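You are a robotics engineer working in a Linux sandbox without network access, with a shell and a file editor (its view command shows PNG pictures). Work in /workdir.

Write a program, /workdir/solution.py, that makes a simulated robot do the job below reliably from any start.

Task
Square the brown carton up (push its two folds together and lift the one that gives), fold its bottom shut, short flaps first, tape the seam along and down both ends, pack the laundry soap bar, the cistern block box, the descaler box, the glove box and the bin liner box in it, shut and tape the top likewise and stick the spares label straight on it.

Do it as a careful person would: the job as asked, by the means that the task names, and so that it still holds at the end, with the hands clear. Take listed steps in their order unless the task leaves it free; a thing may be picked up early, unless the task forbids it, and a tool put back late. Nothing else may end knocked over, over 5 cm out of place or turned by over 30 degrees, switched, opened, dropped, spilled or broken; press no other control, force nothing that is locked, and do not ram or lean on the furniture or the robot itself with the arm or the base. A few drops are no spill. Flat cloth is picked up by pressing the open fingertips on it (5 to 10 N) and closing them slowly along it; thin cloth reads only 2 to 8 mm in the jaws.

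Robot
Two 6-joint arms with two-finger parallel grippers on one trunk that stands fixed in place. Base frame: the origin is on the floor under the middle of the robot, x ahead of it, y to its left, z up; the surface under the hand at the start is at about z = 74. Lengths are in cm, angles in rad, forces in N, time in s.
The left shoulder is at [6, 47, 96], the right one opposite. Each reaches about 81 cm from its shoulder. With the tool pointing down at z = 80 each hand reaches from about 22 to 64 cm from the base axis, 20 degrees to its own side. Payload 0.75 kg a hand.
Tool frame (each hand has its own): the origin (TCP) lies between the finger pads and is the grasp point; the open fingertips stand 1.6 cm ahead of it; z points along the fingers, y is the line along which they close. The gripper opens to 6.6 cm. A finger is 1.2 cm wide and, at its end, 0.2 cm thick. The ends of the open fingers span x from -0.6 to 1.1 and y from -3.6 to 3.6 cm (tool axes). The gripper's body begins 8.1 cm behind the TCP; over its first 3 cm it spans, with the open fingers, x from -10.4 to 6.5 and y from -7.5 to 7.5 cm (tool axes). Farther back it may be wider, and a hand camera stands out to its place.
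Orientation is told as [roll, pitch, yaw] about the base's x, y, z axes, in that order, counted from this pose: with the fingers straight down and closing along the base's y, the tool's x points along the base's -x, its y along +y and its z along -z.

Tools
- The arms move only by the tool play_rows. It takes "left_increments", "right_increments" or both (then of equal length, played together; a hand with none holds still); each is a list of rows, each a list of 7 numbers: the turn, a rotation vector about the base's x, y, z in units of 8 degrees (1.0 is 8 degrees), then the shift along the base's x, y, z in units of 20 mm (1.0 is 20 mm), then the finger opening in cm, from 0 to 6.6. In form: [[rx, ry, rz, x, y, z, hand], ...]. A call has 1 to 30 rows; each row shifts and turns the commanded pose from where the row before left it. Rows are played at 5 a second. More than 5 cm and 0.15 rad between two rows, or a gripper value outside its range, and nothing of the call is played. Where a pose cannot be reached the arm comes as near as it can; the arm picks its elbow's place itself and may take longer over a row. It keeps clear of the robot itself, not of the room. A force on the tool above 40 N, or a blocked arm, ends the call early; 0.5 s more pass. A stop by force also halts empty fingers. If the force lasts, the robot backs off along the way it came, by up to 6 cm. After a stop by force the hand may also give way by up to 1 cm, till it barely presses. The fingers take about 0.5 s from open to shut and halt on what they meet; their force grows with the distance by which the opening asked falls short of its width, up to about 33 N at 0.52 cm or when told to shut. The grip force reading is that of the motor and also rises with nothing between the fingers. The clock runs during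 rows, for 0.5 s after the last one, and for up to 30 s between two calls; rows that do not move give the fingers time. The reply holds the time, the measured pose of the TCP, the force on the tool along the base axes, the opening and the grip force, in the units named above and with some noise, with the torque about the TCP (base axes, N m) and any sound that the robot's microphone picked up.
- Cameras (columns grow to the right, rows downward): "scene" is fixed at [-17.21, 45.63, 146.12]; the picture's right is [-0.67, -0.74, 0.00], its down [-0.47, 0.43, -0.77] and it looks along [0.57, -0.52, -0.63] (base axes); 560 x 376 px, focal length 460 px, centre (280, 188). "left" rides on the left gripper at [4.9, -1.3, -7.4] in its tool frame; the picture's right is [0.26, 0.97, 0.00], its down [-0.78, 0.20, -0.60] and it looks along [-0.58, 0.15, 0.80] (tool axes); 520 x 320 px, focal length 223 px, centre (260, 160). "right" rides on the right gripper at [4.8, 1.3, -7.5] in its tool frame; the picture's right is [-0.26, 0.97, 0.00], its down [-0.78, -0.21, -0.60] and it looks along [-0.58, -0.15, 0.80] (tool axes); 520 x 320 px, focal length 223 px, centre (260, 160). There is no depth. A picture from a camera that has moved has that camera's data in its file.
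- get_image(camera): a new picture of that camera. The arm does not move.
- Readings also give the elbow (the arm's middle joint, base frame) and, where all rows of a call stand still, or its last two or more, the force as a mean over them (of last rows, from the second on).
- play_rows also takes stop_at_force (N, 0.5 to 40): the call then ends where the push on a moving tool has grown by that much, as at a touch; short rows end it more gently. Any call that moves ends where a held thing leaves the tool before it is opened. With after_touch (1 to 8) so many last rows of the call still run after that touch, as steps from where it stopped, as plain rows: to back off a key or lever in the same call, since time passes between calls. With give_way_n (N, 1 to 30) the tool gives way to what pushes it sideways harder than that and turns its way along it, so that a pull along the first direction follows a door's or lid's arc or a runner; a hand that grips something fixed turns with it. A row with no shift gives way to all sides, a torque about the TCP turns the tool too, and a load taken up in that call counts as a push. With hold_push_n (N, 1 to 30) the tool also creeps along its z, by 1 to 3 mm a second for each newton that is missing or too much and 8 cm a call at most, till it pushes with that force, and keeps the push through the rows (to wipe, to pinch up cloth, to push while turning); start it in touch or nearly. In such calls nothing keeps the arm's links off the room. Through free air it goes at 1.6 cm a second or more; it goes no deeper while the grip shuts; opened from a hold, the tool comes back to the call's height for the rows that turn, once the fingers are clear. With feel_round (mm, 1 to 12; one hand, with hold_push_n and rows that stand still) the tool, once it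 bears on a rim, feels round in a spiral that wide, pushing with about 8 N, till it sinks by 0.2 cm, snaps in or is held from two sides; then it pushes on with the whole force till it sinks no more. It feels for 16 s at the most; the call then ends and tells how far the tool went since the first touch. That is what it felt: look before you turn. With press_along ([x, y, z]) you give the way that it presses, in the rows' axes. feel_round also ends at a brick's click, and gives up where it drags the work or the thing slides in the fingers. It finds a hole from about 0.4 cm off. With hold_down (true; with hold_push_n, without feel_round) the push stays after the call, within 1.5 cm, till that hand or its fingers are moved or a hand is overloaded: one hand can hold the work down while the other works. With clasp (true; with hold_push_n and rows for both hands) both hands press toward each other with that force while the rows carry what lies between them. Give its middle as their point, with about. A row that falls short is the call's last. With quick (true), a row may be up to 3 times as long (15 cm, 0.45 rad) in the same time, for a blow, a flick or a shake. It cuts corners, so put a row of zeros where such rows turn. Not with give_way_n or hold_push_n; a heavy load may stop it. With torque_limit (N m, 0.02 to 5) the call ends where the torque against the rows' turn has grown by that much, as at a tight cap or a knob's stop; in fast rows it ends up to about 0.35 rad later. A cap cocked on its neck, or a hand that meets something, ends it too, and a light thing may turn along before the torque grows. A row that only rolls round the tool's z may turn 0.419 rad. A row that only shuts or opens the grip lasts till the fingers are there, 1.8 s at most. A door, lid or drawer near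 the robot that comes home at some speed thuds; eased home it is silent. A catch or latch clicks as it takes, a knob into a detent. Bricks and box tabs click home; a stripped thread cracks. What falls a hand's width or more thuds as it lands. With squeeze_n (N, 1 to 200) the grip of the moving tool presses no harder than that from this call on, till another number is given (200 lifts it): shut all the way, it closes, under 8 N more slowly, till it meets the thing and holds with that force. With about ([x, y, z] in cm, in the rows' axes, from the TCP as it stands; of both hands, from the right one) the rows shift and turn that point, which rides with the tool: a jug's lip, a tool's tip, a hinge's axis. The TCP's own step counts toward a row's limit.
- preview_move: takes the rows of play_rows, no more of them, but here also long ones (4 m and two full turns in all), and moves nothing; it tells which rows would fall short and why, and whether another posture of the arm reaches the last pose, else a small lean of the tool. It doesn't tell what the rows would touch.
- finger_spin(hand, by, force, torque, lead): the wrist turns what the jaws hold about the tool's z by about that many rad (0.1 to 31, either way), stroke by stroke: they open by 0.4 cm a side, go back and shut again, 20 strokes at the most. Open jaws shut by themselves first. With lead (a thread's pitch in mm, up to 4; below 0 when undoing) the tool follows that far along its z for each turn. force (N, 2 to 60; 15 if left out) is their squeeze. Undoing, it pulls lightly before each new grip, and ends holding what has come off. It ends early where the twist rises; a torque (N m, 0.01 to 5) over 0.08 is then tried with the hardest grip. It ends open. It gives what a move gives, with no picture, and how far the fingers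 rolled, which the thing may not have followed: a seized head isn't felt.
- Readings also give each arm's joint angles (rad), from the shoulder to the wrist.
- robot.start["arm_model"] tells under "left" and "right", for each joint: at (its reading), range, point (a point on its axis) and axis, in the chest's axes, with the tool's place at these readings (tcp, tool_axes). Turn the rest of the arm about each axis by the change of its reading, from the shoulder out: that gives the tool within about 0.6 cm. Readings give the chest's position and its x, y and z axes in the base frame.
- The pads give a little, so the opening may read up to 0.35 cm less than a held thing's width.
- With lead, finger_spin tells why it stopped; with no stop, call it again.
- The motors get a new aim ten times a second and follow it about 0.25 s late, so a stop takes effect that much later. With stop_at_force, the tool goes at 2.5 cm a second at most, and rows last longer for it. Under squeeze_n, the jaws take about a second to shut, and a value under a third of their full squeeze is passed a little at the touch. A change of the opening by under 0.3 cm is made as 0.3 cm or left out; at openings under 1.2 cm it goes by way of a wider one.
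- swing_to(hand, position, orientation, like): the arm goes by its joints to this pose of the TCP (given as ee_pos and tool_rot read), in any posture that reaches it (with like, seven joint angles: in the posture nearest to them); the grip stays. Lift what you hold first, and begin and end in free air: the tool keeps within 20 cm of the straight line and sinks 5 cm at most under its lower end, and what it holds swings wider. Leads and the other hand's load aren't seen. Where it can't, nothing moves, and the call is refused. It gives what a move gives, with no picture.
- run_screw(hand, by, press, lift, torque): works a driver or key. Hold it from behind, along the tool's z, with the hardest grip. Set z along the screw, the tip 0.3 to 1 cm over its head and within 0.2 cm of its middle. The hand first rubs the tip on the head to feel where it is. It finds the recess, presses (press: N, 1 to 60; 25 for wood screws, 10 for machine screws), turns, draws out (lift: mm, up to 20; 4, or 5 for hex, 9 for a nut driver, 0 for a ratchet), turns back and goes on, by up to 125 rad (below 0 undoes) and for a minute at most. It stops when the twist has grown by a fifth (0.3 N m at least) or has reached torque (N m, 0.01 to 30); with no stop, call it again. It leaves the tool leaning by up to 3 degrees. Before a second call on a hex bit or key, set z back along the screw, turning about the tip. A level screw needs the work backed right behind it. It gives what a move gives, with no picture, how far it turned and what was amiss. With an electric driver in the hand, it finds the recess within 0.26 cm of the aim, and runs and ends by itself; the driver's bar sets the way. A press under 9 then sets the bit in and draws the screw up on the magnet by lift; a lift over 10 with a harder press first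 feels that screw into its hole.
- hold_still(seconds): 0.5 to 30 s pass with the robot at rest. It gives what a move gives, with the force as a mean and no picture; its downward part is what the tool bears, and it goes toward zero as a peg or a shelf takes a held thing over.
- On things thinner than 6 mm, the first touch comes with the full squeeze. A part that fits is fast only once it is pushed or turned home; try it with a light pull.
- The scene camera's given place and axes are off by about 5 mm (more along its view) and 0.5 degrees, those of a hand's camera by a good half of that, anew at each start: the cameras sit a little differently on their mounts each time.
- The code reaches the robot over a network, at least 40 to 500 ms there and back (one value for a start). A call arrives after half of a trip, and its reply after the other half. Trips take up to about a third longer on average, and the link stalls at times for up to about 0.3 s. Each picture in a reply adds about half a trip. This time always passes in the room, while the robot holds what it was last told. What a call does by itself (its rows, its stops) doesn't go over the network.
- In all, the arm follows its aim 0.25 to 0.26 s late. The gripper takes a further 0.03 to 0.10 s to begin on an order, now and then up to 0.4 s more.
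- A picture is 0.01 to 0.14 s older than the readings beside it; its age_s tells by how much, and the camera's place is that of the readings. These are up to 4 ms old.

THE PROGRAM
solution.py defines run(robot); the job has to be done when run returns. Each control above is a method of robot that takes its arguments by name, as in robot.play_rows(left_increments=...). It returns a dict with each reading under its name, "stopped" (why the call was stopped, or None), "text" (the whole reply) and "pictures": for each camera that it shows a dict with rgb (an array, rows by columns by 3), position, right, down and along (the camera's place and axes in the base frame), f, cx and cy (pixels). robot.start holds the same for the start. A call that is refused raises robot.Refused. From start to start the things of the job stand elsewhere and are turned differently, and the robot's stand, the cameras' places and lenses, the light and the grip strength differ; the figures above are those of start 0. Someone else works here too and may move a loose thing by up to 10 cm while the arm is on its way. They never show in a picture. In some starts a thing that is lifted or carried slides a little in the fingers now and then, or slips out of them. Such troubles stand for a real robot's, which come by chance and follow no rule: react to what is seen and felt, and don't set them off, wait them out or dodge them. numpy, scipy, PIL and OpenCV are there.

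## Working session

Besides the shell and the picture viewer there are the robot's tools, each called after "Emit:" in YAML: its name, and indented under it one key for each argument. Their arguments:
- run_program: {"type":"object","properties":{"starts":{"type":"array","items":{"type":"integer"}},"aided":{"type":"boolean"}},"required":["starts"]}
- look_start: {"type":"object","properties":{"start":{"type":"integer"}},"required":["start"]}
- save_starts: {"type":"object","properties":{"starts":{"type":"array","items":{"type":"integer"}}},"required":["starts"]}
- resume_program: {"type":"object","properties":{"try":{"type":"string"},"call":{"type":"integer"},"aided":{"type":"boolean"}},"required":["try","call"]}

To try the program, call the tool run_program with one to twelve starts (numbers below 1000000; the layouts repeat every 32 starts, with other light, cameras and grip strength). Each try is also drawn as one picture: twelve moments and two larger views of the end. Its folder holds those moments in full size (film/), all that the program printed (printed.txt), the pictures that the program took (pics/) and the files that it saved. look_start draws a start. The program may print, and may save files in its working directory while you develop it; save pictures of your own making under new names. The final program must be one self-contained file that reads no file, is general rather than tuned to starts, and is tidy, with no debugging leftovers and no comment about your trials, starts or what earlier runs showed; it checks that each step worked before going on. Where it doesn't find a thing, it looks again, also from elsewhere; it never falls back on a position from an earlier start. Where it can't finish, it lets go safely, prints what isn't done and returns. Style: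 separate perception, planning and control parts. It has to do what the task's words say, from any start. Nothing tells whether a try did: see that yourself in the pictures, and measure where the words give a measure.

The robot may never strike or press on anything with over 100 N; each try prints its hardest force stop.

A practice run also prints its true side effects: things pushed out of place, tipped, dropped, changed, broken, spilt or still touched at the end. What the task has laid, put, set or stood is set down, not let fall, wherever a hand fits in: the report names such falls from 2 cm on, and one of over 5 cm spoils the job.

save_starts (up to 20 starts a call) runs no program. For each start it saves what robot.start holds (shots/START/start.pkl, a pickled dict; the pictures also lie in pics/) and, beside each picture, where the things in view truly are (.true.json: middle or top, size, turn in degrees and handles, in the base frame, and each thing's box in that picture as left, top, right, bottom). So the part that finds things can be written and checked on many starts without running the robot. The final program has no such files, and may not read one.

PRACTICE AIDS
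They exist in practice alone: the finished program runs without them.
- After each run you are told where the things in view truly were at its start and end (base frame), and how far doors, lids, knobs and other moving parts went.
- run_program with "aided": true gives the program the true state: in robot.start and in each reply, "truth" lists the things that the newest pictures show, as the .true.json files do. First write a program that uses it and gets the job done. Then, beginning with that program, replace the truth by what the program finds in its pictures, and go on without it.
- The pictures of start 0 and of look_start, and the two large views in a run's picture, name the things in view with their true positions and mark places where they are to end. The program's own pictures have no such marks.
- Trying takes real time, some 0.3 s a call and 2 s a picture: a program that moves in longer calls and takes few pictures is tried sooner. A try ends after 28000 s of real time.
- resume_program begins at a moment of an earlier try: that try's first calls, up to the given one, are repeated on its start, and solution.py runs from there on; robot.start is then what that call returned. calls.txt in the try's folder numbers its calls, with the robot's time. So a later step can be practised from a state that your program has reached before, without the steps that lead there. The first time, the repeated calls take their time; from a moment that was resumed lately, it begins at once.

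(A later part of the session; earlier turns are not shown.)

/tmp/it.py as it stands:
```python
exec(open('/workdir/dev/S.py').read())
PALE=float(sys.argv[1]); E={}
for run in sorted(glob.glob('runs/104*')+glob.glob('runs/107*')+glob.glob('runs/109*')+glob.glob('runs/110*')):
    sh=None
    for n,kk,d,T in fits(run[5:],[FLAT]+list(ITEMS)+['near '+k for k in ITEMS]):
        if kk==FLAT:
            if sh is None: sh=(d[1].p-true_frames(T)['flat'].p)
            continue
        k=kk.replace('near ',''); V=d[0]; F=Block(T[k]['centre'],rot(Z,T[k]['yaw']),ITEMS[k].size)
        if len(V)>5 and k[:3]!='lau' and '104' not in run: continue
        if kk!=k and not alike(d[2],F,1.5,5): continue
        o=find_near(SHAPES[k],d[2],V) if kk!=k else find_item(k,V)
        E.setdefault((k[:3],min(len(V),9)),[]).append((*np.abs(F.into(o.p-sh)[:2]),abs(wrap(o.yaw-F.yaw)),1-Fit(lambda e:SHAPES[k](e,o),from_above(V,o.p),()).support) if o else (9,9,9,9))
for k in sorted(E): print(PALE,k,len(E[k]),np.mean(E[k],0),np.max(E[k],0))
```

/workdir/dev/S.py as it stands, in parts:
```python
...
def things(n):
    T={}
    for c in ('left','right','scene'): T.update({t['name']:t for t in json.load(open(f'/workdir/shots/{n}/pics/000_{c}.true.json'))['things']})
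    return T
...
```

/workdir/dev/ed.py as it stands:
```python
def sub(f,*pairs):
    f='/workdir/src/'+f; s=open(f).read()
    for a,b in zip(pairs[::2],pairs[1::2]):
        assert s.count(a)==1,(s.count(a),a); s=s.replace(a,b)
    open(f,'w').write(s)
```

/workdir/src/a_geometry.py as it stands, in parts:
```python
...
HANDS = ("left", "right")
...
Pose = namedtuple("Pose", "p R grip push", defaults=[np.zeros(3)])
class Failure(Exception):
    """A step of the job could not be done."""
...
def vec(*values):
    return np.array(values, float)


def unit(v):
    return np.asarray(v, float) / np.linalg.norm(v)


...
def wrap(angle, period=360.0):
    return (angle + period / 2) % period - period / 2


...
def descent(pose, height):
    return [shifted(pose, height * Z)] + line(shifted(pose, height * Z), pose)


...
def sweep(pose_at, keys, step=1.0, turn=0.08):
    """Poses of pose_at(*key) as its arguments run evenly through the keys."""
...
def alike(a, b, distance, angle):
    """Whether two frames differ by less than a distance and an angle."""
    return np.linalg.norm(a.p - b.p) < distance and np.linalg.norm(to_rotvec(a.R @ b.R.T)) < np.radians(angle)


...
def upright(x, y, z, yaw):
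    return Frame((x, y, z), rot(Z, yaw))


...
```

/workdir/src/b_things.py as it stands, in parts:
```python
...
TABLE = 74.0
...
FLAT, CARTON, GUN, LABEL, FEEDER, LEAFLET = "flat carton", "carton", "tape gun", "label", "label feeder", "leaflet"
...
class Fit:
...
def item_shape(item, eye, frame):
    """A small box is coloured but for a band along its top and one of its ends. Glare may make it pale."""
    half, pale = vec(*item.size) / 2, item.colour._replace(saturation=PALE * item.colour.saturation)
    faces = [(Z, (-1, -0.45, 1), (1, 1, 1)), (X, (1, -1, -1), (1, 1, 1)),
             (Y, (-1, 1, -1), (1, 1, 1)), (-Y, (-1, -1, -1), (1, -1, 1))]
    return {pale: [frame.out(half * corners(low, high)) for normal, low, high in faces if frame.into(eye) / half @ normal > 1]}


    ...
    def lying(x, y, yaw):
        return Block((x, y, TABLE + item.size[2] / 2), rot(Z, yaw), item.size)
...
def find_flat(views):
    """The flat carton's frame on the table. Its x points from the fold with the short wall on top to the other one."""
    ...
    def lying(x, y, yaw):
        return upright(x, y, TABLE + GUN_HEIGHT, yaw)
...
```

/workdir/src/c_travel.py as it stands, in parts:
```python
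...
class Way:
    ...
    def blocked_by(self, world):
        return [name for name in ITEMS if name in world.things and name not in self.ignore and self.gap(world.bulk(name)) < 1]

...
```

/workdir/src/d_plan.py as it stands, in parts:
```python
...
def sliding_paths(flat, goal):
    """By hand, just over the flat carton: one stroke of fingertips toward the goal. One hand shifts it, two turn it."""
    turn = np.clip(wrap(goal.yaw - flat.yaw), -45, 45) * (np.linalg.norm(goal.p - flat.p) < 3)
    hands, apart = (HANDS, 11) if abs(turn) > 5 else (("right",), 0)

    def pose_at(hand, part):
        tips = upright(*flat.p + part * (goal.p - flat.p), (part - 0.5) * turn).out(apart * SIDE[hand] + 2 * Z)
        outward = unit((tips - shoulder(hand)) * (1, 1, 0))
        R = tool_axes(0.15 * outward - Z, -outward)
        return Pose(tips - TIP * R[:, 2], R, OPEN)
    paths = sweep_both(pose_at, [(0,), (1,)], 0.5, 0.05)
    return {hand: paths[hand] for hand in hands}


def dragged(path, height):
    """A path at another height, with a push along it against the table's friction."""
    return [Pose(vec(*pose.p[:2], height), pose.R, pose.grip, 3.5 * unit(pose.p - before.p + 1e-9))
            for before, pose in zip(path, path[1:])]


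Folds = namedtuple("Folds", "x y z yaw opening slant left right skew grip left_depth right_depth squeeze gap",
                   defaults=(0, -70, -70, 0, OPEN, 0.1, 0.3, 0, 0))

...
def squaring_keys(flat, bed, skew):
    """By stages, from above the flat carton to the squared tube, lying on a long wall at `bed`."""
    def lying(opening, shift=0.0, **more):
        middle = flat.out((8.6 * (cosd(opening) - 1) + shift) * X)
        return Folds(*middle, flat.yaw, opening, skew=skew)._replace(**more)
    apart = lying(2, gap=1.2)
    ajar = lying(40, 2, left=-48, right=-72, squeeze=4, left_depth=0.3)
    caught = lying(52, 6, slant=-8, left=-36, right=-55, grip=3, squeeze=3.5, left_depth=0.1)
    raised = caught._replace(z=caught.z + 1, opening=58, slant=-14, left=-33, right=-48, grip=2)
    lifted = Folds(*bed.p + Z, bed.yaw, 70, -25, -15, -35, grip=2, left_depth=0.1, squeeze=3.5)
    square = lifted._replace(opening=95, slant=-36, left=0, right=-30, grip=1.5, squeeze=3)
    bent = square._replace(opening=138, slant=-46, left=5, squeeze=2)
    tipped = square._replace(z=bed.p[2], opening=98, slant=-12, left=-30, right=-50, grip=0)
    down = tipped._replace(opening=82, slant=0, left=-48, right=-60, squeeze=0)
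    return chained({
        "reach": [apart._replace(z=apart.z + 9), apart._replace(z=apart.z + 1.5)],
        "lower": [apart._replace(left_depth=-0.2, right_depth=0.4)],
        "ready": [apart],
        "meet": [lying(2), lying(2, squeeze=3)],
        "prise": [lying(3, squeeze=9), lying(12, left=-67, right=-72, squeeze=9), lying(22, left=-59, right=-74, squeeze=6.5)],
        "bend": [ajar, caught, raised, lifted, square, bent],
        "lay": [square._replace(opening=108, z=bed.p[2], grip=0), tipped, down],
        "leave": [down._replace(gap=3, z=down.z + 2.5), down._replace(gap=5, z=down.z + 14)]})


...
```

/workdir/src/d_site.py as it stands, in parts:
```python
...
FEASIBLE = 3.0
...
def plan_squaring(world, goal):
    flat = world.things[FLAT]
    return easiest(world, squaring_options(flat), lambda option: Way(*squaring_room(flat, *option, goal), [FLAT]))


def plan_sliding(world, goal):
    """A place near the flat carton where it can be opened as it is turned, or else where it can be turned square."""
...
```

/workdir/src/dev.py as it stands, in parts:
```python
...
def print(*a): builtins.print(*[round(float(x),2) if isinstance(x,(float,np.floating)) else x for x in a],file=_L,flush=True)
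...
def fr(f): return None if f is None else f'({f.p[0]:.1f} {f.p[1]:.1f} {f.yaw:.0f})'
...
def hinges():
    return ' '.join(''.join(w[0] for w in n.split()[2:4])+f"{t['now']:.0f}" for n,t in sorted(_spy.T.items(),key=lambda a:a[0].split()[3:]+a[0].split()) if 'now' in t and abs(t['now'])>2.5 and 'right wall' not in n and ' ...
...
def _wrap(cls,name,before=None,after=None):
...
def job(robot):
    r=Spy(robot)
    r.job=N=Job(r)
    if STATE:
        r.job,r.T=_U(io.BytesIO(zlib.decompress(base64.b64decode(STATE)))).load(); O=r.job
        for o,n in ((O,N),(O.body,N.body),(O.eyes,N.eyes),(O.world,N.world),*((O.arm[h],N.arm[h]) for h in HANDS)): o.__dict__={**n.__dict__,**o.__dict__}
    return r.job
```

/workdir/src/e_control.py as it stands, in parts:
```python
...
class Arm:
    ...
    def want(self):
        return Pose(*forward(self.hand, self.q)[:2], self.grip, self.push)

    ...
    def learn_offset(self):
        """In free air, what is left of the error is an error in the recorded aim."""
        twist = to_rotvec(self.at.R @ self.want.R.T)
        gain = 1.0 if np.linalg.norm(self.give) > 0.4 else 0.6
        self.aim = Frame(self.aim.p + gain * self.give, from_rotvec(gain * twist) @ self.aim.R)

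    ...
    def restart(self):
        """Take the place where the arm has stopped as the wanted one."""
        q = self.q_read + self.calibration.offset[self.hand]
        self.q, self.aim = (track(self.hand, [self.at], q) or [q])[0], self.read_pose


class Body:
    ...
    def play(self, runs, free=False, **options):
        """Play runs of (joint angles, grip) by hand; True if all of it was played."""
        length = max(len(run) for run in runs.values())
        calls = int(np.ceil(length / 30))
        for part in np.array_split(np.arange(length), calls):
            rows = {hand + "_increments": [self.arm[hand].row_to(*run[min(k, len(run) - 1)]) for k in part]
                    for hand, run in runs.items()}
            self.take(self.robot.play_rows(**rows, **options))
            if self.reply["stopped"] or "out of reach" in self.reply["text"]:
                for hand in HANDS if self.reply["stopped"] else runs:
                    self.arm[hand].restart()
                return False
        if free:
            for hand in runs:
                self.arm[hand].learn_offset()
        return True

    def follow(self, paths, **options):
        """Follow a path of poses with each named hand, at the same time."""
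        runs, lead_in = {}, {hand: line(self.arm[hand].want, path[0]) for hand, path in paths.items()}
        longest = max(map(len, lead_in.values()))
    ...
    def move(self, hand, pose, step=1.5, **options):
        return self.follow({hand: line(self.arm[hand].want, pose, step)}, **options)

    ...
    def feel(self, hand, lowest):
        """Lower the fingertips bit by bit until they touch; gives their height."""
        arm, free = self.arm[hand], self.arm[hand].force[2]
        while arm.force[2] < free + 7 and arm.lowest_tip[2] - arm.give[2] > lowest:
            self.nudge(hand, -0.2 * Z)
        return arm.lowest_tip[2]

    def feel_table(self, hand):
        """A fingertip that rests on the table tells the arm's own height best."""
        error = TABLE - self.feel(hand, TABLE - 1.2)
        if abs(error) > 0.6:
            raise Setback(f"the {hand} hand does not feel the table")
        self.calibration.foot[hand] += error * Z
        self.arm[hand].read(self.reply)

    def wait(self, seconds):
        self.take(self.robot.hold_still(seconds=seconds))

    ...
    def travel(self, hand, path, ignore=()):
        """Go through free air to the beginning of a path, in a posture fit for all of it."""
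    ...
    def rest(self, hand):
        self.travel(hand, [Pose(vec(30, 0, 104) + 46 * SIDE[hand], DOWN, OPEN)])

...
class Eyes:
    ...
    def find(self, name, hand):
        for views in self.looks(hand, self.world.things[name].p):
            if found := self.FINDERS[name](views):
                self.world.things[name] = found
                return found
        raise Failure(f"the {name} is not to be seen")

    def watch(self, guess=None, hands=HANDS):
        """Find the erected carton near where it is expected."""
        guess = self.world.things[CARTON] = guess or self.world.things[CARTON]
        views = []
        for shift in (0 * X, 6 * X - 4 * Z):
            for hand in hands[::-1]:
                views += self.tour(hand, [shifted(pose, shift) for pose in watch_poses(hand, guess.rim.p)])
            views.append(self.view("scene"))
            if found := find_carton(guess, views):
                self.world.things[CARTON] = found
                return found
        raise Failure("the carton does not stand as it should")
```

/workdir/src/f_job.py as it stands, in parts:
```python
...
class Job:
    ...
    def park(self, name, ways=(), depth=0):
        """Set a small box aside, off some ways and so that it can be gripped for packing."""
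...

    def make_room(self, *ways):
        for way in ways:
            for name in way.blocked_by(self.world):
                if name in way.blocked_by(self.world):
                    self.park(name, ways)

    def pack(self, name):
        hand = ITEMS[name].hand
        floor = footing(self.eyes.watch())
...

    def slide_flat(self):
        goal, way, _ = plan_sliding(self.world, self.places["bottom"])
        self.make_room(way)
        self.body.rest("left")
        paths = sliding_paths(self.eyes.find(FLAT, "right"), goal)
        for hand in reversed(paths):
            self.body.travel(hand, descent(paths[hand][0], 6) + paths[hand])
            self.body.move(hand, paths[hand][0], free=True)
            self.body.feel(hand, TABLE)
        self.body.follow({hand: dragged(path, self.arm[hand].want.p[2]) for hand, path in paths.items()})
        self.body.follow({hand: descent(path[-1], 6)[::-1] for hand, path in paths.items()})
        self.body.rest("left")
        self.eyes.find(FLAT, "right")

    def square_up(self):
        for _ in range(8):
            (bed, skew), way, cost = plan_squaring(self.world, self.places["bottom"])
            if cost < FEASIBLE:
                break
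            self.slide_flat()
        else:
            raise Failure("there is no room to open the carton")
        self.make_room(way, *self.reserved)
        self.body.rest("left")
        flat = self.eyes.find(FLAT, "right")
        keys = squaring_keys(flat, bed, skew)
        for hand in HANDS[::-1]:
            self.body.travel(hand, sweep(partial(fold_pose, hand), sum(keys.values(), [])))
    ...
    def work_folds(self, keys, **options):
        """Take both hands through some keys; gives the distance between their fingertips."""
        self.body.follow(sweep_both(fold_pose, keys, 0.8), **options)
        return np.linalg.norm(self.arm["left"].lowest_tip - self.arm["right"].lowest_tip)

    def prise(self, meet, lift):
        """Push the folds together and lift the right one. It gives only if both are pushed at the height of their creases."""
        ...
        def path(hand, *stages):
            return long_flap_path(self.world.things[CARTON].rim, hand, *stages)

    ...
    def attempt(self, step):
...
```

```bash
cd /workdir && export OMP_NUM_THREADS=1 OPENBLAS_NUM_THREADS=1; (python3 /tmp/it.py 0.3 > /tmp/o3.txt 2>&1 &) ; python3 /tmp/it.py 0.5; sleep 5; cat /tmp/o3.txt
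```

```text
0.5 ('bin', 1) 26 [0.16 0.18 0.57 0.03] [0.52 0.37 1.31 0.09]
0.5 ('bin', 3) 1 [0.17 0.02 0.37 0.03] [0.17 0.02 0.37 0.03]
0.5 ('bin', 9) 7 [0.1  0.08 0.49 0.05] [0.27 0.17 0.82 0.09]
0.5 ('cis', 1) 2 [0.11 0.13 0.42 0.04] [0.18 0.18 0.78 0.06]
0.5 ('cis', 3) 1 [0.05 0.16 0.59 0.03] [0.05 0.16 0.59 0.03]
0.5 ('cis', 9) 7 [0.17 0.15 0.54 0.03] [0.3  0.29 0.91 0.07]
0.5 ('des', 1) 2 [0.26 0.16 0.76 0.07] [0.39 0.21 0.85 0.09]
0.5 ('des', 3) 1 [0.07 0.13 0.31 0.04] [0.07 0.13 0.31 0.04]
0.5 ('des', 9) 7 [0.16 0.14 0.35 0.07] [0.33 0.24 0.91 0.2 ]
0.5 ('glo', 1) 28 [0.09 0.13 0.4  0.02] [0.29 0.23 1.03 0.09]
0.5 ('glo', 3) 1 [0.1  0.04 0.38 0.01] [0.1  0.04 0.38 0.01]
0.5 ('glo', 9) 7 [0.06 0.08 0.35 0.12] [0.12 0.16 0.64 0.33]
0.5 ('lau', 1) 31 [1.02 1.02 1.22 0.94] [9. 9. 9. 9.]
0.5 ('lau', 3) 8 [0.1  0.26 0.29 0.1 ] [0.14 0.44 0.52 0.18]
0.5 ('lau', 9) 18 [0.23 0.15 0.38 0.06] [0.48 0.34 1.21 0.17]
0.3 ('bin', 1) 26 [0.16 0.17 0.65 0.02] [0.55 0.36 1.54 0.05]
0.3 ('bin', 3) 1 [0.11 0.04 0.4  0.01] [0.11 0.04 0.4  0.01]
0.3 ('bin', 9) 7 [0.09 0.07 0.37 0.02] [0.28 0.13 0.67 0.06]
0.3 ('cis', 1) 2 [0.11 0.12 0.5  0.02] [0.17 0.17 0.9  0.03]
0.3 ('cis', 3) 1 [0.05 0.12 0.79 0.02] [0.05 0.12 0.79 0.02]
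0.3 ('cis', 9) 7 [0.16 0.12 0.68 0.01] [0.23 0.3  1.09 0.02]
0.3 ('des', 1) 2 [0.3  0.16 0.26 0.03] [0.42 0.19 0.41 0.03]
0.3 ('des', 3) 1 [0.08 0.13 0.04 0.02] [0.08 0.13 0.04 0.02]
0.3 ('des', 9) 7 [0.18 0.14 0.39 0.04] [0.33 0.23 1.15 0.15]
0.3 ('glo', 1) 28 [0.1  0.12 0.38 0.02] [0.27 0.24 0.88 0.07]
0.3 ('glo', 3) 1 [0.09 0.02 0.64 0.01] [0.09 0.02 0.64 0.01]
0.3 ('glo', 9) 7 [0.05 0.08 0.46 0.08] [0.13 0.21 1.41 0.26]
0.3 ('lau', 1) 31 [0.16 0.18 0.43 0.05] [0.36 0.4  1.45 0.2 ]
0.3 ('lau', 3) 8 [0.09 0.25 0.22 0.02] [0.13 0.42 0.47 0.09]
0.3 ('lau', 9) 18 [0.23 0.15 0.44 0.02] [0.42 0.29 1.13 0.09]
```

```bash
cd /workdir && export OMP_NUM_THREADS=1 OPENBLAS_NUM_THREADS=1; PYTHONPATH=dev python3 - <<'E'
from ed import sub
sub('b_things.py','saturation=PALE * item.colour.saturation','saturation=0.08')
sub('d_plan.py','OPEN, 0.1, 0.3, 0, 0))','OPEN, 0.25, 0.1, 0, 0))',
 'lying(3, squeeze=9), lying(12, left=-67, right=-72, squeeze=9)','lying(3, squeeze=11), lying(12, left=-67, right=-72, squeeze=10)')
E
python3 /tmp/it.py 0.5; cat dev/all dev/b dev/s dev/l; cat src/dev.py src/devend.py
```

```text
0.5 ('bin', 1) 26 [0.14 0.18 0.54 0.03] [0.48 0.38 1.15 0.1 ]
0.5 ('bin', 3) 1 [0.12 0.   0.3  0.05] [0.12 0.   0.3  0.05]
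0.5 ('bin', 9) 7 [0.1  0.08 0.33 0.06] [0.28 0.15 0.89 0.1 ]
0.5 ('cis', 1) 2 [0.11 0.13 0.42 0.03] [0.18 0.17 0.75 0.04]
0.5 ('cis', 3) 1 [0.06 0.12 0.77 0.02] [0.06 0.12 0.77 0.02]
0.5 ('cis', 9) 7 [0.14 0.13 0.47 0.02] [0.22 0.29 0.92 0.03]
0.5 ('des', 1) 2 [0.27 0.15 0.64 0.06] [0.38 0.2  0.72 0.09]
0.5 ('des', 3) 1 [0.05 0.12 0.45 0.03] [0.05 0.12 0.45 0.03]
0.5 ('des', 9) 7 [0.18 0.16 0.55 0.06] [0.34 0.25 1.2  0.19]
0.5 ('glo', 1) 28 [0.09 0.13 0.38 0.03] [0.27 0.21 0.98 0.1 ]
0.5 ('glo', 3) 1 [0.09 0.05 0.1  0.01] [0.09 0.05 0.1  0.01]
0.5 ('glo', 9) 7 [0.07 0.07 0.39 0.12] [0.13 0.14 0.88 0.34]
0.5 ('lau', 1) 31 [0.16 0.17 0.4  0.04] [0.35 0.36 1.25 0.18]
0.5 ('lau', 3) 8 [0.1  0.23 0.33 0.02] [0.14 0.38 0.93 0.07]
0.5 ('lau', 9) 18 [0.22 0.13 0.52 0.02] [0.44 0.28 1.94 0.08]
#!/bin/bash
# all [RUN CALL STEP]: the whole job with retries
cd /workdir; dev/b $1 $2 <<F
def run(robot):
    J=job(robot)
    for k,(n,s) in enumerate(J.steps()):
        if k>=${3:-0} and k<${4:-99}: _spy.save(); print(_spy.n,'STEP',k); J.attempt(s)
    print('DONE')
F
#!/bin/bash
# b [k] [RUN CALL]
rm -f /workdir/v/a.png
cd /workdir; if [ "$1" = k ]; then shift; else cat > src/exp.py; fi
python3 - $1 $2 > /tmp/state.py <<'P'
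import sys,glob,pickle,base64
st=None; n=int(sys.argv[2]) if len(sys.argv)>2 else 0
if n:
    try:
        f=open(sorted(glob.glob(f'runs/{sys.argv[1]}*'))[0]+'/states.pkl','rb')
        while st is None:
            k,s=pickle.load(f)
            if k==n: st=base64.b64encode(s).decode()
    except (OSError,EOFError): print('no state',file=sys.stderr)
print(f'\nFROM={n}; STATE={st!r}; VERB=0')
print("STEPS='park pack slide_flat square_up stand_up carry turn_over shut_and_tape fold_short_flap shut_long_flaps turn_gun take_gun put_gun_back tape_seam stick_label'.split()")
P
cat src/[a-f]*_*.py /tmp/state.py src/dev.py src/exp.py src/devend.py > solution.py
python3 dev/names.py solution.py
#!/usr/bin/env python3
"""s RUN [n] : notable lines and the tail of each start's log"""
import sys,glob,re
n=int(sys.argv[2]) if len(sys.argv)>2 else 3
for d in sorted(glob.glob(f'/workdir/runs/{sys.argv[1]}*'),key=lambda d:int(d.split('start')[1])):
    L=open(d+'/log.txt').read().split('\n')[:-1]; print('==',d.split('/')[-1],' '.join(open(d+'/calls.txt').readlines()[-1].split()[:2])); step=''
    for i,l in enumerate(L):
        if 'STEP' in l: step=l.replace(' STEP ','/S')
        big=(m:=re.search(r' e\[(.*?)\]',l)) and max(abs(float(x)) for x in m[1].split())>1.0
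        if l.startswith(('  !','Try','EXC','   g','   f','   h','   none')) or 'none' in l or big or (i>=len(L)-n and L[-1]!='DONE') or l=='DONE':
            l=re.sub(r'the force on the tool |; the commanded pose.*?(?=["\')]+[\].)])| \(the readings are from after the stop\)|np.float64|array|\(.g., \d+\), |\(.run., \d+\), |\(.attempt., \d+\), ','',l).replace('bb90 fb90 lb90 rb90','B')
            print(step,l.strip()[:230]); step=''
#!/bin/bash
d=$(ls -d /workdir/runs/* | sort -V | tail -1); echo $d $(tail -1 $d/calls.txt); sed "s/ None None None//; s/bb90 fb90 lb90 rb90/B/; s/np.float64//g; s/array//g" $d/log.txt | cut -c1-${1:-200}

# ---- dev ----
import builtins, pickle, time, sys, io, base64, zlib, functools
np.set_printoptions(precision=2,suppress=True,linewidth=200)
_L=open('log.txt','w')
def print(*a): builtins.print(*[round(float(x),2) if isinstance(x,(float,np.floating)) else x for x in a],file=_L,flush=True)
def dbg(*a): print('   .',_spy.n,*a)
_S=open('replies.pkl','wb'); _K=open('states.pkl','wb'); _F=open('fits.pkl','wb')
class _P(pickle.Pickler):
    def persistent_id(s,o):
        if isinstance(o,type) and o.__module__==Frame.__module__: return o.__name__
        if isinstance(o,Spy): return '_spy'
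class _U(pickle.Unpickler):
    def persistent_load(s,n): return globals()[n]
def _dumps(o): f=io.BytesIO(); _P(f).dump(o); return zlib.compress(f.getvalue(),1)
View.__getstate__=lambda v:{**v.__dict__,'known':{},'hsv':None,'rgb':None}
class Spy:
    def __init__(s,r):
        global _spy; _spy=s; s.r=r; s.start=r.start; s.Refused=r.Refused; s.T={}; s.n=FROM; s.np=0; s.job=None; s.note(r.start)
    def save(s): pickle.dump((s.n,_dumps((s.job,s.T))),_K); _K.flush()
    def note(s,o):
        s.new={t['name']:dict(t,n=s.n) for t in o.get('truth') or []}; s.T.update(s.new)
        pickle.dump({k:v for k,v in o.items() if k!='pictures'},_S); _S.flush()
    def __getattr__(s,k):
        def f(**kw):
            o=getattr(s.r,k)(**kw); s.n+=1; s.note(o); s.np+=k=='get_image'
            if k!='get_image':
                e=[l[:200] for l in o['text'].split('\n') if l and not l.startswith(('left_','right_','chest','clock','left joints','right joints','stops so')) and 'squeeze' not in l and set(l.replace(',','').split())-{'heard:','rip','snap'}]
                if e: print('  !',s.n,e)
            return o
        return f
def pic(*cams):
    return [_spy.job.eyes.view(c) for c in cams or ('scene',)]
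def fr(f): return None if f is None else f'({f.p[0]:.1f} {f.p[1]:.1f} {f.yaw:.0f})'
def true_of(name):
    T=_spy.T
    if name in ITEMS and name in T: return upright(*T[name]['centre'],T[name]['yaw'])
    if name==FLAT: t=T['brown carton inside']; R=rot(Z,t['yaw']); return Frame(vec(*t['top'][:2],74)+R@vec(8.5,4.8,0),R)
    if name==GUN and 'red tape gun' in T: g=T['red tape gun']; R=rot(Z,g['yaw']); return Frame(g['handles'][0]+R@vec(7.25,0,0),R)
    if name==LABEL and 'spares label' in T: t=T['spares label']; return upright(*t['centre'],t['yaw']+90)
def err(name,f):
    t=true_of(name)
    return '' if t is None or f is None else f'e({f.p[0]-t.p[0]:.1f} {f.p[1]-t.p[1]:.1f} {wrap(f.yaw-t.yaw):.0f})'
def hinges():
    return ' '.join(''.join(w[0] for w in n.split()[2:4])+f"{t['now']:.0f}" for n,t in sorted(_spy.T.items(),key=lambda a:a[0].split()[3:]+a[0].split()) if 'now' in t and abs(t['now'])>2.5 and 'right wall' not in n and 'back wall' not in n)
def carton_true():
    g=lambda n:_spy.T.get('brown carton'+n); P=[p for p in ((g(''),g(' back wall')),(g(' left wall'),g(' right wall'))) if None not in p]
    if P: a,b=max(P,key=lambda p:min(p[0]['n'],p[1]['n'])); return (vec(*a['centre'])+b['centre'])/2
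def _wrap(cls,name,before=None,after=None):
    f=getattr(cls,name) if cls else globals()[name]
    @functools.wraps(f)
    def g(*a,**k):
        if before: before(*a,**k)
        o=f(*a,**k)
        if after: after(o,*a,**k)
        return o
    setattr(cls,name,g) if cls else globals().__setitem__(name,g)
def _step(name):
    def before(s,*a,**k): _spy.save(); print(_spy.n,name,*[x[:7] if isinstance(x,str) else x for x in a if isinstance(x,(str,int,float,np.number))])
    _wrap(Job,name,before)
for _n in STEPS:
    if hasattr(Job,_n): _step(_n)
def _rec(kind,*data): pickle.dump((_spy.n,kind,_dumps((data,_spy.T,_spy.job.eyes.white))),_F); _F.flush()
_wrap(Body,'picture',after=lambda v,*a:setattr(v,'k',_spy.np))
def _found(o,s,name,*a,**k):
    t=true_of(name)
    if t is not None and not alike(Frame((*o.p[:2],t.p[2]),o.R),t,.8,3) or VERB or name==FLAT: print('   f',_spy.n,name[:7],fr(o),err(name,o))
_wrap(Eyes,'find',after=_found)
def _finder(name,f):
    def g(views):
        o=f(views); _rec(name,views,o)
        if o is None: print('   none',_spy.n,name,len(views))
        return o
    return g
Eyes.FINDERS={n:_finder(n,f) for n,f in Eyes.FINDERS.items()}
_wrap(Eyes,'survey',after=lambda o,s:print('  ',*[n[:3]+fr(f)+err(n,f) for n,f in s.world.things.items() if n not in (FEEDER,*ITEMS)]))
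def _carton(o,guess,views):
    _rec('carton',views,o,guess); t=carton_true()
    print('   c',_spy.n,len(views),*(('none',t) if o is None else (fr(footing(o)),f'sh{o.shear:.0f}',o.flaps.round().astype(int),'' if t is None else f'e{(o.p-t).round(1)} y{_spy.T["brown carton"]["yaw"]}')),hinges())
_wrap(None,'find_carton',after=_carton)
def _held(o,shape,tool,held,views,*a):
    _rec('held',views,o,tool,held)
    if o is None or not alike(o,held,.5,4) or VERB or a: print('   h',_spy.n,o and ((o.p-held.p).round(1),round(np.degrees(to_rotvec(o.R@held.R.T)[1]))))
_wrap(None,'find_held',after=_held)
_wrap(Job,'roll',after=lambda o,s,rim,k:print('   r',_spy.n,k[-1][0],o,'snap'*s.body.heard.count('snap'),rim.into(s.arm['right'].at.out(s.arm['right'].contact)).round(1)))
def _near(o,shape,frame,views):
    n=next((k for k,f in SHAPES.items() if f is shape),'?'); _rec('near '+n,views,o,frame); t=true_of(n)
    if o is None or t is not None and not alike(Frame((*o.p[:2],t.p[2]),o.R),t,.7,3) or VERB: print('   g',_spy.n,n[:7],err(n,frame),'->',o and err(n,o))
_wrap(None,'find_near',after=_near)
def _wf(o,s,k,**kw): k[-1].squeeze>=3 and print('   w',_spy.n,f"{k[-1].opening} a{o:.2f} h{_spy.T['brown carton left wall']['now']}",*[f"{a.give[2]:.2f}" for a in s.arm.values()])
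_wrap(Job,'work_folds',after=_wf)
_fl=find_label
def find_label(views,*a):
    o=_fl(views,*a); _rec('stuck',views,o); print('   L',fr(o),err(LABEL,o)); return o
def inside():
    F=upright(*carton_true()[:2],74,wrap(_spy.T['brown carton']['yaw'],180))
    return ' '.join(f"{n[:3]}{F.into(t['centre']).round(1)}{wrap(t['yaw']-F.yaw,180):.0f}"+(f"t{t['tilt']}" if t['tilt'] else '') for n,t in _spy.T.items() if n in ITEMS and np.abs(F.into(t['centre'])[:2]).max()<12)
_wrap(Job,'pack',after=lambda *a:print('   in',inside()))
def job(robot):
    r=Spy(robot)
    r.job=N=Job(r)
    if STATE:
        r.job,r.T=_U(io.BytesIO(zlib.decompress(base64.b64decode(STATE)))).load(); O=r.job
        for o,n in ((O,N),(O.body,N.body),(O.eyes,N.eyes),(O.world,N.world),*((O.arm[h],N.arm[h]) for h in HANDS)): o.__dict__={**n.__dict__,**o.__dict__}
    return r.job

_run=run
def run(robot):
    import traceback
    try: _run(robot)
    except Exception as e: print('EXC',repr(e),[(f.name,f.lineno) for f in traceback.extract_tb(e.__traceback__)[1:]])
```

```bash
cd /workdir && PYTHONPATH=dev python3 - <<'E'
from ed import sub
sub('f_job.py','''    def slide_flat(self):
        goal, way, _ = plan_sliding(self.world, self.places["bottom"])
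        self.make_room(way)
        self.body.rest("left")
        paths = sliding_paths(self.eyes.find(FLAT, "right"), goal)
        for hand in reversed(paths):
            self.body.travel(hand, descent(paths[hand][0], 6) + paths[hand])
            self.body.move(hand, paths[hand][0], free=True)
            self.body.feel(hand, TABLE)
        self.body.follow({hand: dragged(path, self.arm[hand].want.p[2]) for hand, path in paths.items()})
        self.body.follow({hand: descent(path[-1], 6)[::-1] for hand, path in paths.items()})
        self.body.rest("left")
        self.eyes.find(FLAT, "right")

    def square_up(self):
        for _ in range(8):
            (bed, skew), way, cost = plan_squaring(self.world, self.places["bottom"])
            if cost < FEASIBLE:
                break
            self.slide_flat()
        else:
            raise Failure("there is no room to open the carton")
        self.make_room(way, *self.reserved)
        self.body.rest("left")
        flat = self.eyes.find(FLAT, "right")
        keys = squaring_keys(flat, bed, skew)
''','''    def slide_flat(self, goal):
        """One stroke of the fingertips on the flat carton."""
        paths = sliding_paths(self.world.things[FLAT], goal)
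        for hand in reversed(paths):
            self.body.travel(hand, descent(paths[hand][0], 6) + paths[hand])
            self.body.move(hand, paths[hand][0], free=True)
            self.body.feel(hand, TABLE)
        self.body.follow({hand: dragged(path, self.arm[hand].want.p[2]) for hand, path in paths.items()}, hold_push_n=8)
        self.body.follow({hand: descent(self.arm[hand].want, 6)[::-1] for hand in paths})

    def place_flat(self):
        """Make room to open the carton, sliding it if need be; gives the keys for opening it."""
        goal = None
        for _ in range(12):
            flat = self.eyes.find_flat()
            option, way, cost = plan_squaring(self.world, self.places["bottom"])
            if cost >= FEASIBLE and (goal is None or alike(flat, goal, 3, 5)):
                goal, slide, _ = plan_sliding(self.world, self.places["bottom"])
            if self.make_room(way if cost < FEASIBLE else slide, *self.reserved):
                continue
            if cost < FEASIBLE:
                return squaring_keys(flat, *option)
            self.slide_flat(goal)
        raise Failure("there is no room to open the carton")

    def square_up(self):
        keys = self.place_flat()
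''','''    def make_room(self, *ways):
        for way in ways:
            for name in way.blocked_by(self.world):
                if name in way.blocked_by(self.world):
                    self.park(name, ways)
''','''    def make_room(self, *ways):
        """Take the small boxes off some ways; True if any was on them."""
        blocking = [(name, way) for way in ways for name in way.blocked_by(self.world)]
        for name, way in blocking:
            if name in way.blocked_by(self.world):
                self.park(name, ways)
        return bool(blocking)
''')
sub('e_control.py','''    def watch(self, guess''','''    def find_flat(self):
        """Which way round the flat carton lies is hard to tell from a few views, so it is taken to be as before."""
        before = self.world.things[FLAT]
        self.body.rest("left")
        found = self.find(FLAT, "right")
        self.world.things[FLAT] = upright(*found.p, before.yaw + wrap(found.yaw - before.yaw, 180))
        return self.world.things[FLAT]

    def watch(self, guess''',
'''        if free:
            for hand in runs:
                self.arm[hand].learn_offset()
        return True
''','''        for hand in runs:
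            if free:
                self.arm[hand].learn_offset()
            elif "hold_push_n" in options:
                self.arm[hand].restart()
        return True
''')
sub('d_plan.py','''    """A path at another height, with a push along it against the table's friction."""
    return [Pose(vec(*pose.p[:2], height), pose.R, pose.grip, 3.5 * unit(pose.p - before.p + 1e-9))
            for before, pose in zip(path, path[1:])]''','''    """A path at another height, which first stands still for the pressure to grow."""
    return [pose._replace(p=vec(*pose.p[:2], height)) for pose in path[:1] * 4 + path]''',
"[(0,), (1,)], 0.5, 0.05)","[(0,), (1,)], 0.7, 0.05)")
E
dev/b 110_start25 53 <<'E'
_wrap(Job,'slide_flat',before=lambda s,g:print('  from',fr(s.world.things[FLAT]),'to',fr(g)))
def run(robot):
    J=job(robot); J.attempt(J.square_up); J.attempt(J.stand_up)
E
grep -n "STEP" runs/110_start25/log.txt runs/110_start9/log.txt
```

```text
undefined bed in square_up
runs/110_start25/log.txt:1:0 STEP 0
runs/110_start25/log.txt:3:53 STEP 1
runs/110_start25/log.txt:44:349 STEP 2
runs/110_start9/log.txt:1:0 STEP 0
runs/110_start9/log.txt:3:52 STEP 1
runs/110_start9/log.txt:29:238 STEP 2
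```

Emit:
resume_program:
  try: "110_start25"
  call: 53
  aided: true

```text
start 25: the program ran to its end; ended at 393 s after 136 calls; force stops 0; side effects: none; picture: runs/111_start25/film.png
truly, at the start (base frame, cm): laundry soap bar middle [30.0, 10.5, 75.7], turned -2.0 degrees; brown carton inside top [48.8, -3.2, 82.8], turned -177.0 degrees; cistern block box middle [27.9, 18.9, 75.5], turned 166.0 degrees; descaler box middle [32.2, 35.5, 75.8], turned -151.0 degrees; glove box middle [30.0, -42.8, 75.9], turned 1.0 degrees; bin liner box middle [42.8, -37.8, 76.0], turned 51.0 degrees; spares label middle [47.0, 18.0, 81.5], turned -90.0 degrees; brown carton back top flap middle [32.5, -18.3, 75.2], turned to 0.0 degrees (shut 90.0, open 0.0); brown carton back wall middle [32.1, -8.7, 75.2], turned to 178.0 degrees (shut 90.0, open 0.0); brown carton right top flap middle [29.0, -18.1, 74.5], turned to -0.0 degrees (shut 90.0, open 0.0); brown carton back bottom flap middle [31.6, 1.0, 75.2], turned to 0.0 degrees (shut 90.0, open 0.0); brown carton front top flap middle [49.5, -17.5, 74.2], turned to 0.0 degrees (shut 90.0, open 0.0); brown carton left top flap middle [53.0, -17.0, 74.9], turned to 0.0 degrees (shut 90.0, open 0.0); brown carton left wall middle [52.5, -7.7, 74.9], turned to 2.0 degrees (shut 90.0, open 0.0); brown carton front bottom flap middle [48.6, 1.7, 74.2], turned to 0.0 degrees (shut 90.0, open 0.0); brown carton left bottom flap middle [52.1, 1.5, 74.9], turned to 0.0 degrees (shut 90.0, open 0.0)
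truly, at the end (base frame, cm): brown carton middle [37.5, -16.6, 74.2], turned -88.0 degrees; laundry soap bar middle [39.5, 30.2, 75.7], turned 33.0 degrees; cistern block box middle [27.9, 18.9, 75.5], turned 166.0 degrees; descaler box middle [32.2, 35.5, 75.8], turned -151.0 degrees; glove box middle [30.0, -42.8, 75.9], turned 1.0 degrees; bin liner box middle [51.9, -40.0, 76.0], turned 8.0 degrees; spares label middle [47.0, 18.0, 81.5], turned -90.0 degrees; brown carton left bottom flap middle [27.9, -5.4, 82.9], turned to 0.3 degrees (shut 90.0, open 0.0); brown carton back wall middle [37.5, -18.0, 91.5], turned to 95.0 degrees (shut 90.0, open 0.0); label feeder middle [49.6, 18.0, 77.7], turned -90.0 degrees; brown carton back top flap middle [47.1, -17.8, 91.4], turned to 0.5 degrees (shut 90.0, open 0.0); brown carton back bottom flap middle [27.9, -18.3, 91.4], turned to 0.5 degrees (shut 90.0, open 0.0); brown carton front bottom flap middle [27.8, -16.8, 74.2], turned to 0.0 degrees (shut 90.0, open 0.0); brown carton right wall middle [37.8, -29.5, 82.8], turned to 85.0 degrees (shut 90.0, open 0.0); brown carton right bottom flap middle [28.6, -29.7, 82.8], turned to -0.0 degrees (shut 90.0, open 0.0); brown carton right top flap middle [47.1, -29.3, 82.8], turned to -0.0 degrees (shut 90.0, open 0.0)
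truly, parts that move: brown carton back top flap turns from 90 (shut) to 0 (open) degrees: 0 at the start, 0 to 0.5 on the way, 0.5 at the end; brown carton back wall turns from 90 (shut) to 0 (open) degrees: 178 at the start, 45 to 178 on the way, 95 at the end; brown carton right top flap turns from 90 (shut) to 0 (open) degrees: -0 at the start, -0.1 to -0 on the way, -0 at the end; brown carton back bottom flap turns from 90 (shut) to 0 (open) degrees: 0 at the start, 0 to 0.5 on the way, 0.5 at the end; brown carton front top flap turns from 90 (shut) to 0 (open) degrees: 0 at the start, 0 to 0 on the way, 0 at the end; brown carton left top flap turns from 90 (shut) to 0 (open) degrees: 0 at the start, 0 to 0 on the way, 0 at the end; brown carton left wall turns from 90 (shut) to 0 (open) degrees: 2 at the start, 2 to 135 on the way, 85 at the end; brown carton front bottom flap turns from 90 (shut) to 0 (open) degrees: 0 at the start, -0.1 to 0 on the way, 0 at the end
```

```bash
cd /workdir && dev/l
```

```text
/workdir/runs/111_start25 189 392.9 s play_rows
53 square_up
   f 59 flat ca (40.4 -8.1 -178) e(-0.2 0.3 -1)
59 park laundry
70 park bin lin
   f 87 flat ca (40.5 -8.1 -178) e(-0.1 0.3 -1)
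  from (40.5 -8.1 -178) to (37.0 -12.0 -90)
87 slide_flat
   f 101 flat ca (38.2 -10.6 -178) e(-0.2 0.2 -0)
  from (38.2 -10.6 -178) to (37.0 -12.0 -90)
101 slide_flat
   f 124 flat ca (34.3 -11.4 -151) e(-0.1 -0.0 -1)
  from (34.3 -11.4 -151) to (37.0 -12.0 -90)
124 slide_flat
   f 147 flat ca (35.7 -10.9 -110) e(-0.0 -0.1 1)
  from (35.7 -10.9 -110) to (37.0 -12.0 -90)
147 slide_flat
   f 169 flat ca (37.3 -11.0 -90) e(0.3 -0.3 0)
   w 183 2 a40.92 h2.0 -0.04 -0.04
   w 184 22 a40.21 h21.7 -0.11 -0.19
EXC NameError("name 'bed' is not defined") [('run', 2254), ('attempt', 2114), ('g', 2200), ('square_up', 1873)]
```

```bash
cd /workdir && for r in runs/104_start1 runs/104_start2 runs/104_start5; do echo $r; grep -o "^   c [0-9]* \|lw[0-9]*" $r/log.txt | tr '\n' ' ' | sed 's/   c //g'; echo; done; grep -l "lw8[0-6]" runs/*/log.txt | tail -12
PYTHONPATH=dev python3 - <<'E'
from ed import sub
sub('f_job.py','gives the keys for opening it.','gives the plan for opening it.','return squaring_keys(flat, *option)','return option',
'''        keys = self.place_flat()
''','''        bed, skew = self.place_flat()
        keys = squaring_keys(self.world.things[FLAT], bed, skew)
''')
E
dev/b 111_start25 147 <<'E'
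def run(robot):
    J=job(robot); s=J
    bed, skew = s.place_flat()
    keys = squaring_keys(s.world.things[FLAT], bed, skew)
    for hand in HANDS[::-1]:
        s.body.travel(hand, sweep(partial(fold_pose, hand), sum(keys.values(), [])))
    s.work_folds(keys["reach"], free=True)
    s.work_folds(keys["lower"])
    for hand in HANDS: s.body.feel_table(hand)
    s.work_folds(keys["ready"])
    s.prise(keys["meet"], keys["prise"])
    s.work_folds(keys["bend"])
    s.body.wait(28); print(hinges())
    s.work_folds(keys["lay"]); print(hinges())
    s.work_folds(keys["leave"]); print(hinges())
    s.body.wait(10); print(hinges())
E
```

```text
runs/104_start1
98  lw85 116  lw84 132  lw88 148  lw88 166  lw88 182  lw88 249  lw88 269  lw88 286  lw88 295  lw88 322  lw88 347  lw88 374  lw88 399  lw88 433  lw88 449  lw88 465  lw88 483  lw88 499  lw88 557  lw88 605  lw88 
runs/104_start2
96  lw89 114  lw88 130  lw88 146  lw88 164  lw88 180  lw89 247  lw89 266  lw89 283  lw89 298  lw89 307  lw89 
runs/104_start5
89  lw88 107  lw88 123  lw88 139  lw89 157  lw89 173  lw89 241  lw89 261  lw89 278  lw89 287  lw89 
runs/088_start10/log.txt
runs/104_start1/log.txt
runs/110_start4/log.txt
```

Emit:
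resume_program:
  try: "111_start25"
  call: 147
  aided: true

```text
start 25: the program ran to its end; ended at 441 s after 55 calls; force stops 0; side effects: none; picture: runs/112_start25/film.png
truly, at the start (base frame, cm): laundry soap bar middle [30.0, 10.5, 75.7], turned -2.0 degrees; brown carton inside top [48.8, -3.2, 82.8], turned -177.0 degrees; cistern block box middle [27.9, 18.9, 75.5], turned 166.0 degrees; descaler box middle [32.2, 35.5, 75.8], turned -151.0 degrees; glove box middle [30.0, -42.8, 75.9], turned 1.0 degrees; bin liner box middle [42.8, -37.8, 76.0], turned 51.0 degrees; spares label middle [47.0, 18.0, 81.5], turned -90.0 degrees; brown carton back top flap middle [32.5, -18.3, 75.2], turned to 0.0 degrees (shut 90.0, open 0.0); brown carton back wall middle [32.1, -8.7, 75.2], turned to 178.0 degrees (shut 90.0, open 0.0); brown carton right top flap middle [29.0, -18.1, 74.5], turned to -0.0 degrees (shut 90.0, open 0.0); brown carton back bottom flap middle [31.6, 1.0, 75.2], turned to 0.0 degrees (shut 90.0, open 0.0); brown carton front top flap middle [49.5, -17.5, 74.2], turned to 0.0 degrees (shut 90.0, open 0.0); brown carton left top flap middle [53.0, -17.0, 74.9], turned to 0.0 degrees (shut 90.0, open 0.0); brown carton left wall middle [52.5, -7.7, 74.9], turned to 2.0 degrees (shut 90.0, open 0.0); brown carton front bottom flap middle [48.6, 1.7, 74.2], turned to 0.0 degrees (shut 90.0, open 0.0); brown carton left bottom flap middle [52.1, 1.5, 74.9], turned to 0.0 degrees (shut 90.0, open 0.0)
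truly, at the end (base frame, cm): brown carton middle [37.5, -15.1, 74.2], turned -89.0 degrees; laundry soap bar middle [39.5, 30.2, 75.7], turned 33.0 degrees; cistern block box middle [27.9, 18.9, 75.5], turned 166.0 degrees; descaler box middle [32.2, 35.5, 75.8], turned -151.0 degrees; glove box middle [30.0, -42.8, 75.9], turned 1.0 degrees; bin liner box middle [51.9, -40.0, 76.0], turned 8.0 degrees; spares label middle [47.0, 18.0, 81.5], turned -90.0 degrees; brown carton left bottom flap middle [28.0, -3.8, 82.9], turned to 0.3 degrees (shut 90.0, open 0.0); label feeder middle [49.6, 18.0, 77.7], turned -90.0 degrees; brown carton back wall middle [37.5, -16.5, 91.5], turned to 95.0 degrees (shut 90.0, open 0.0); brown carton back top flap middle [47.2, -16.3, 91.4], turned to 0.5 degrees (shut 90.0, open 0.0); brown carton back bottom flap middle [27.9, -16.7, 91.4], turned to 0.5 degrees (shut 90.0, open 0.0); brown carton front bottom flap middle [27.9, -15.2, 74.2], turned to 0.0 degrees (shut 90.0, open 0.0); brown carton right wall middle [37.7, -28.0, 82.8], turned to 85.0 degrees (shut 90.0, open 0.0); brown carton right top flap middle [47.0, -27.8, 82.8], turned to -0.0 degrees (shut 90.0, open 0.0); brown carton right bottom flap middle [28.5, -28.1, 82.8], turned to 0.0 degrees (shut 90.0, open 0.0)
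truly, parts that move: brown carton back top flap turns from 90 (shut) to 0 (open) degrees: 0 at the start, 0 to 0.5 on the way, 0.5 at the end; brown carton back wall turns from 90 (shut) to 0 (open) degrees: 178 at the start, 45 to 178 on the way, 95 at the end; brown carton right top flap turns from 90 (shut) to 0 (open) degrees: -0 at the start, -0.1 to -0 on the way, -0 at the end; brown carton back bottom flap turns from 90 (shut) to 0 (open) degrees: 0 at the start, 0 to 0.5 on the way, 0.5 at the end; brown carton front top flap turns from 90 (shut) to 0 (open) degrees: 0 at the start, 0 to 0 on the way, 0 at the end; brown carton left top flap turns from 90 (shut) to 0 (open) degrees: 0 at the start, 0 to 0 on the way, 0 at the end; brown carton left wall turns from 90 (shut) to 0 (open) degrees: 2 at the start, 2 to 135 on the way, 85 at the end; brown carton front bottom flap turns from 90 (shut) to 0 (open) degrees: 0 at the start, -0.1 to 0 on the way, 0 at the end
```

```bash
cd /workdir && dev/l
```

```text
/workdir/runs/112_start25 202 441.0 s hold_still
   f 153 flat ca (35.8 -10.9 -111) e(0.1 -0.2 0)
153 slide_flat
   f 176 flat ca (35.2 -9.3 -93) e(-0.4 -0.2 4)
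   w 191 2 a40.90 h2.0 0.19 0.05
   w 193 2 a40.88 h2.0 0.15 -0.04
   w 195 2 a40.94 h2.0 -0.06 0.04
   w 196 22 a40.29 h21.2 -0.14 -0.23
lw135
lw85
lw85
lw85
```

```bash
cd /workdir && grep -h -B2 -A6 "Trying" runs/104_start*/log.txt | cut -c1-260 | head -30; grep -h "   g" runs/110_start16/log.txt | head -3
```

```text
100 park glove b
  ! 106 ['stopped in row 5 (right hand): the held thing left the tool; the commanded pose is now the measured one']
Trying again: a move ended early (stopped in row 5 (right hand): the held thing left the tool; the commanded pose is now the measured one).
112 square_up
112 park glove b
  ! 134 ['stopped in row 6 (left hand): the force on the tool passed its limit at 41 N (the readings are from after the stop); the commanded pose is now the measured one']
Trying again: a move ended early (stopped in row 6 (left hand): the force on the tool passed its limit at 41 N (the readings are from after the stop); the commanded pose is now the measured one).
140 square_up
  ! 151 ['stopped in row 6 (left hand): the force on the tool passed its limit at 41 N (the readings are from after the stop); the commanded pose is now the measured one']
Trying again: a move ended early (stopped in row 6 (left hand): the force on the tool passed its limit at 41 N (the readings are from after the stop); the commanded pose is now the measured one).
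157 square_up
  ! 168 ['stopped in row 6 (left hand): the force on the tool passed its limit at 40 N (the readings are from after the stop); the commanded pose is now the measured one']
EXC Setback('a move ended early (stopped in row 6 (left hand): the force on the tool passed its limit at 40 N (the readings are from after the stop); the commanded pose is now the measured one)') [('run', 2203), ('attempt', 2071), ('g', 2153), ('square_up', 18
--
96 stand_up
96 carry
Trying again: the carton's flap is not between the fingers.
107 stand_up
107 carry
Trying again: the carton's flap is not between the fingers.
118 stand_up
118 carry
Trying again: the carton's flap is not between the fingers.
129 stand_up
129 carry
EXC Setback("the carton's flap is not between the fingers") [('run', 2203), ('attempt', 2071), ('g', 2153), ('stand_up', 1863), ('g', 2153), ('carry', 1856), ('pinch', 1851)]
   g 56 laundry e(0.2 -0.1 -1) -> None
   g 65 laundry e(0.1 -0.2 -0) -> None
   g 74 laundry e(0.2 -0.2 0) -> None
```

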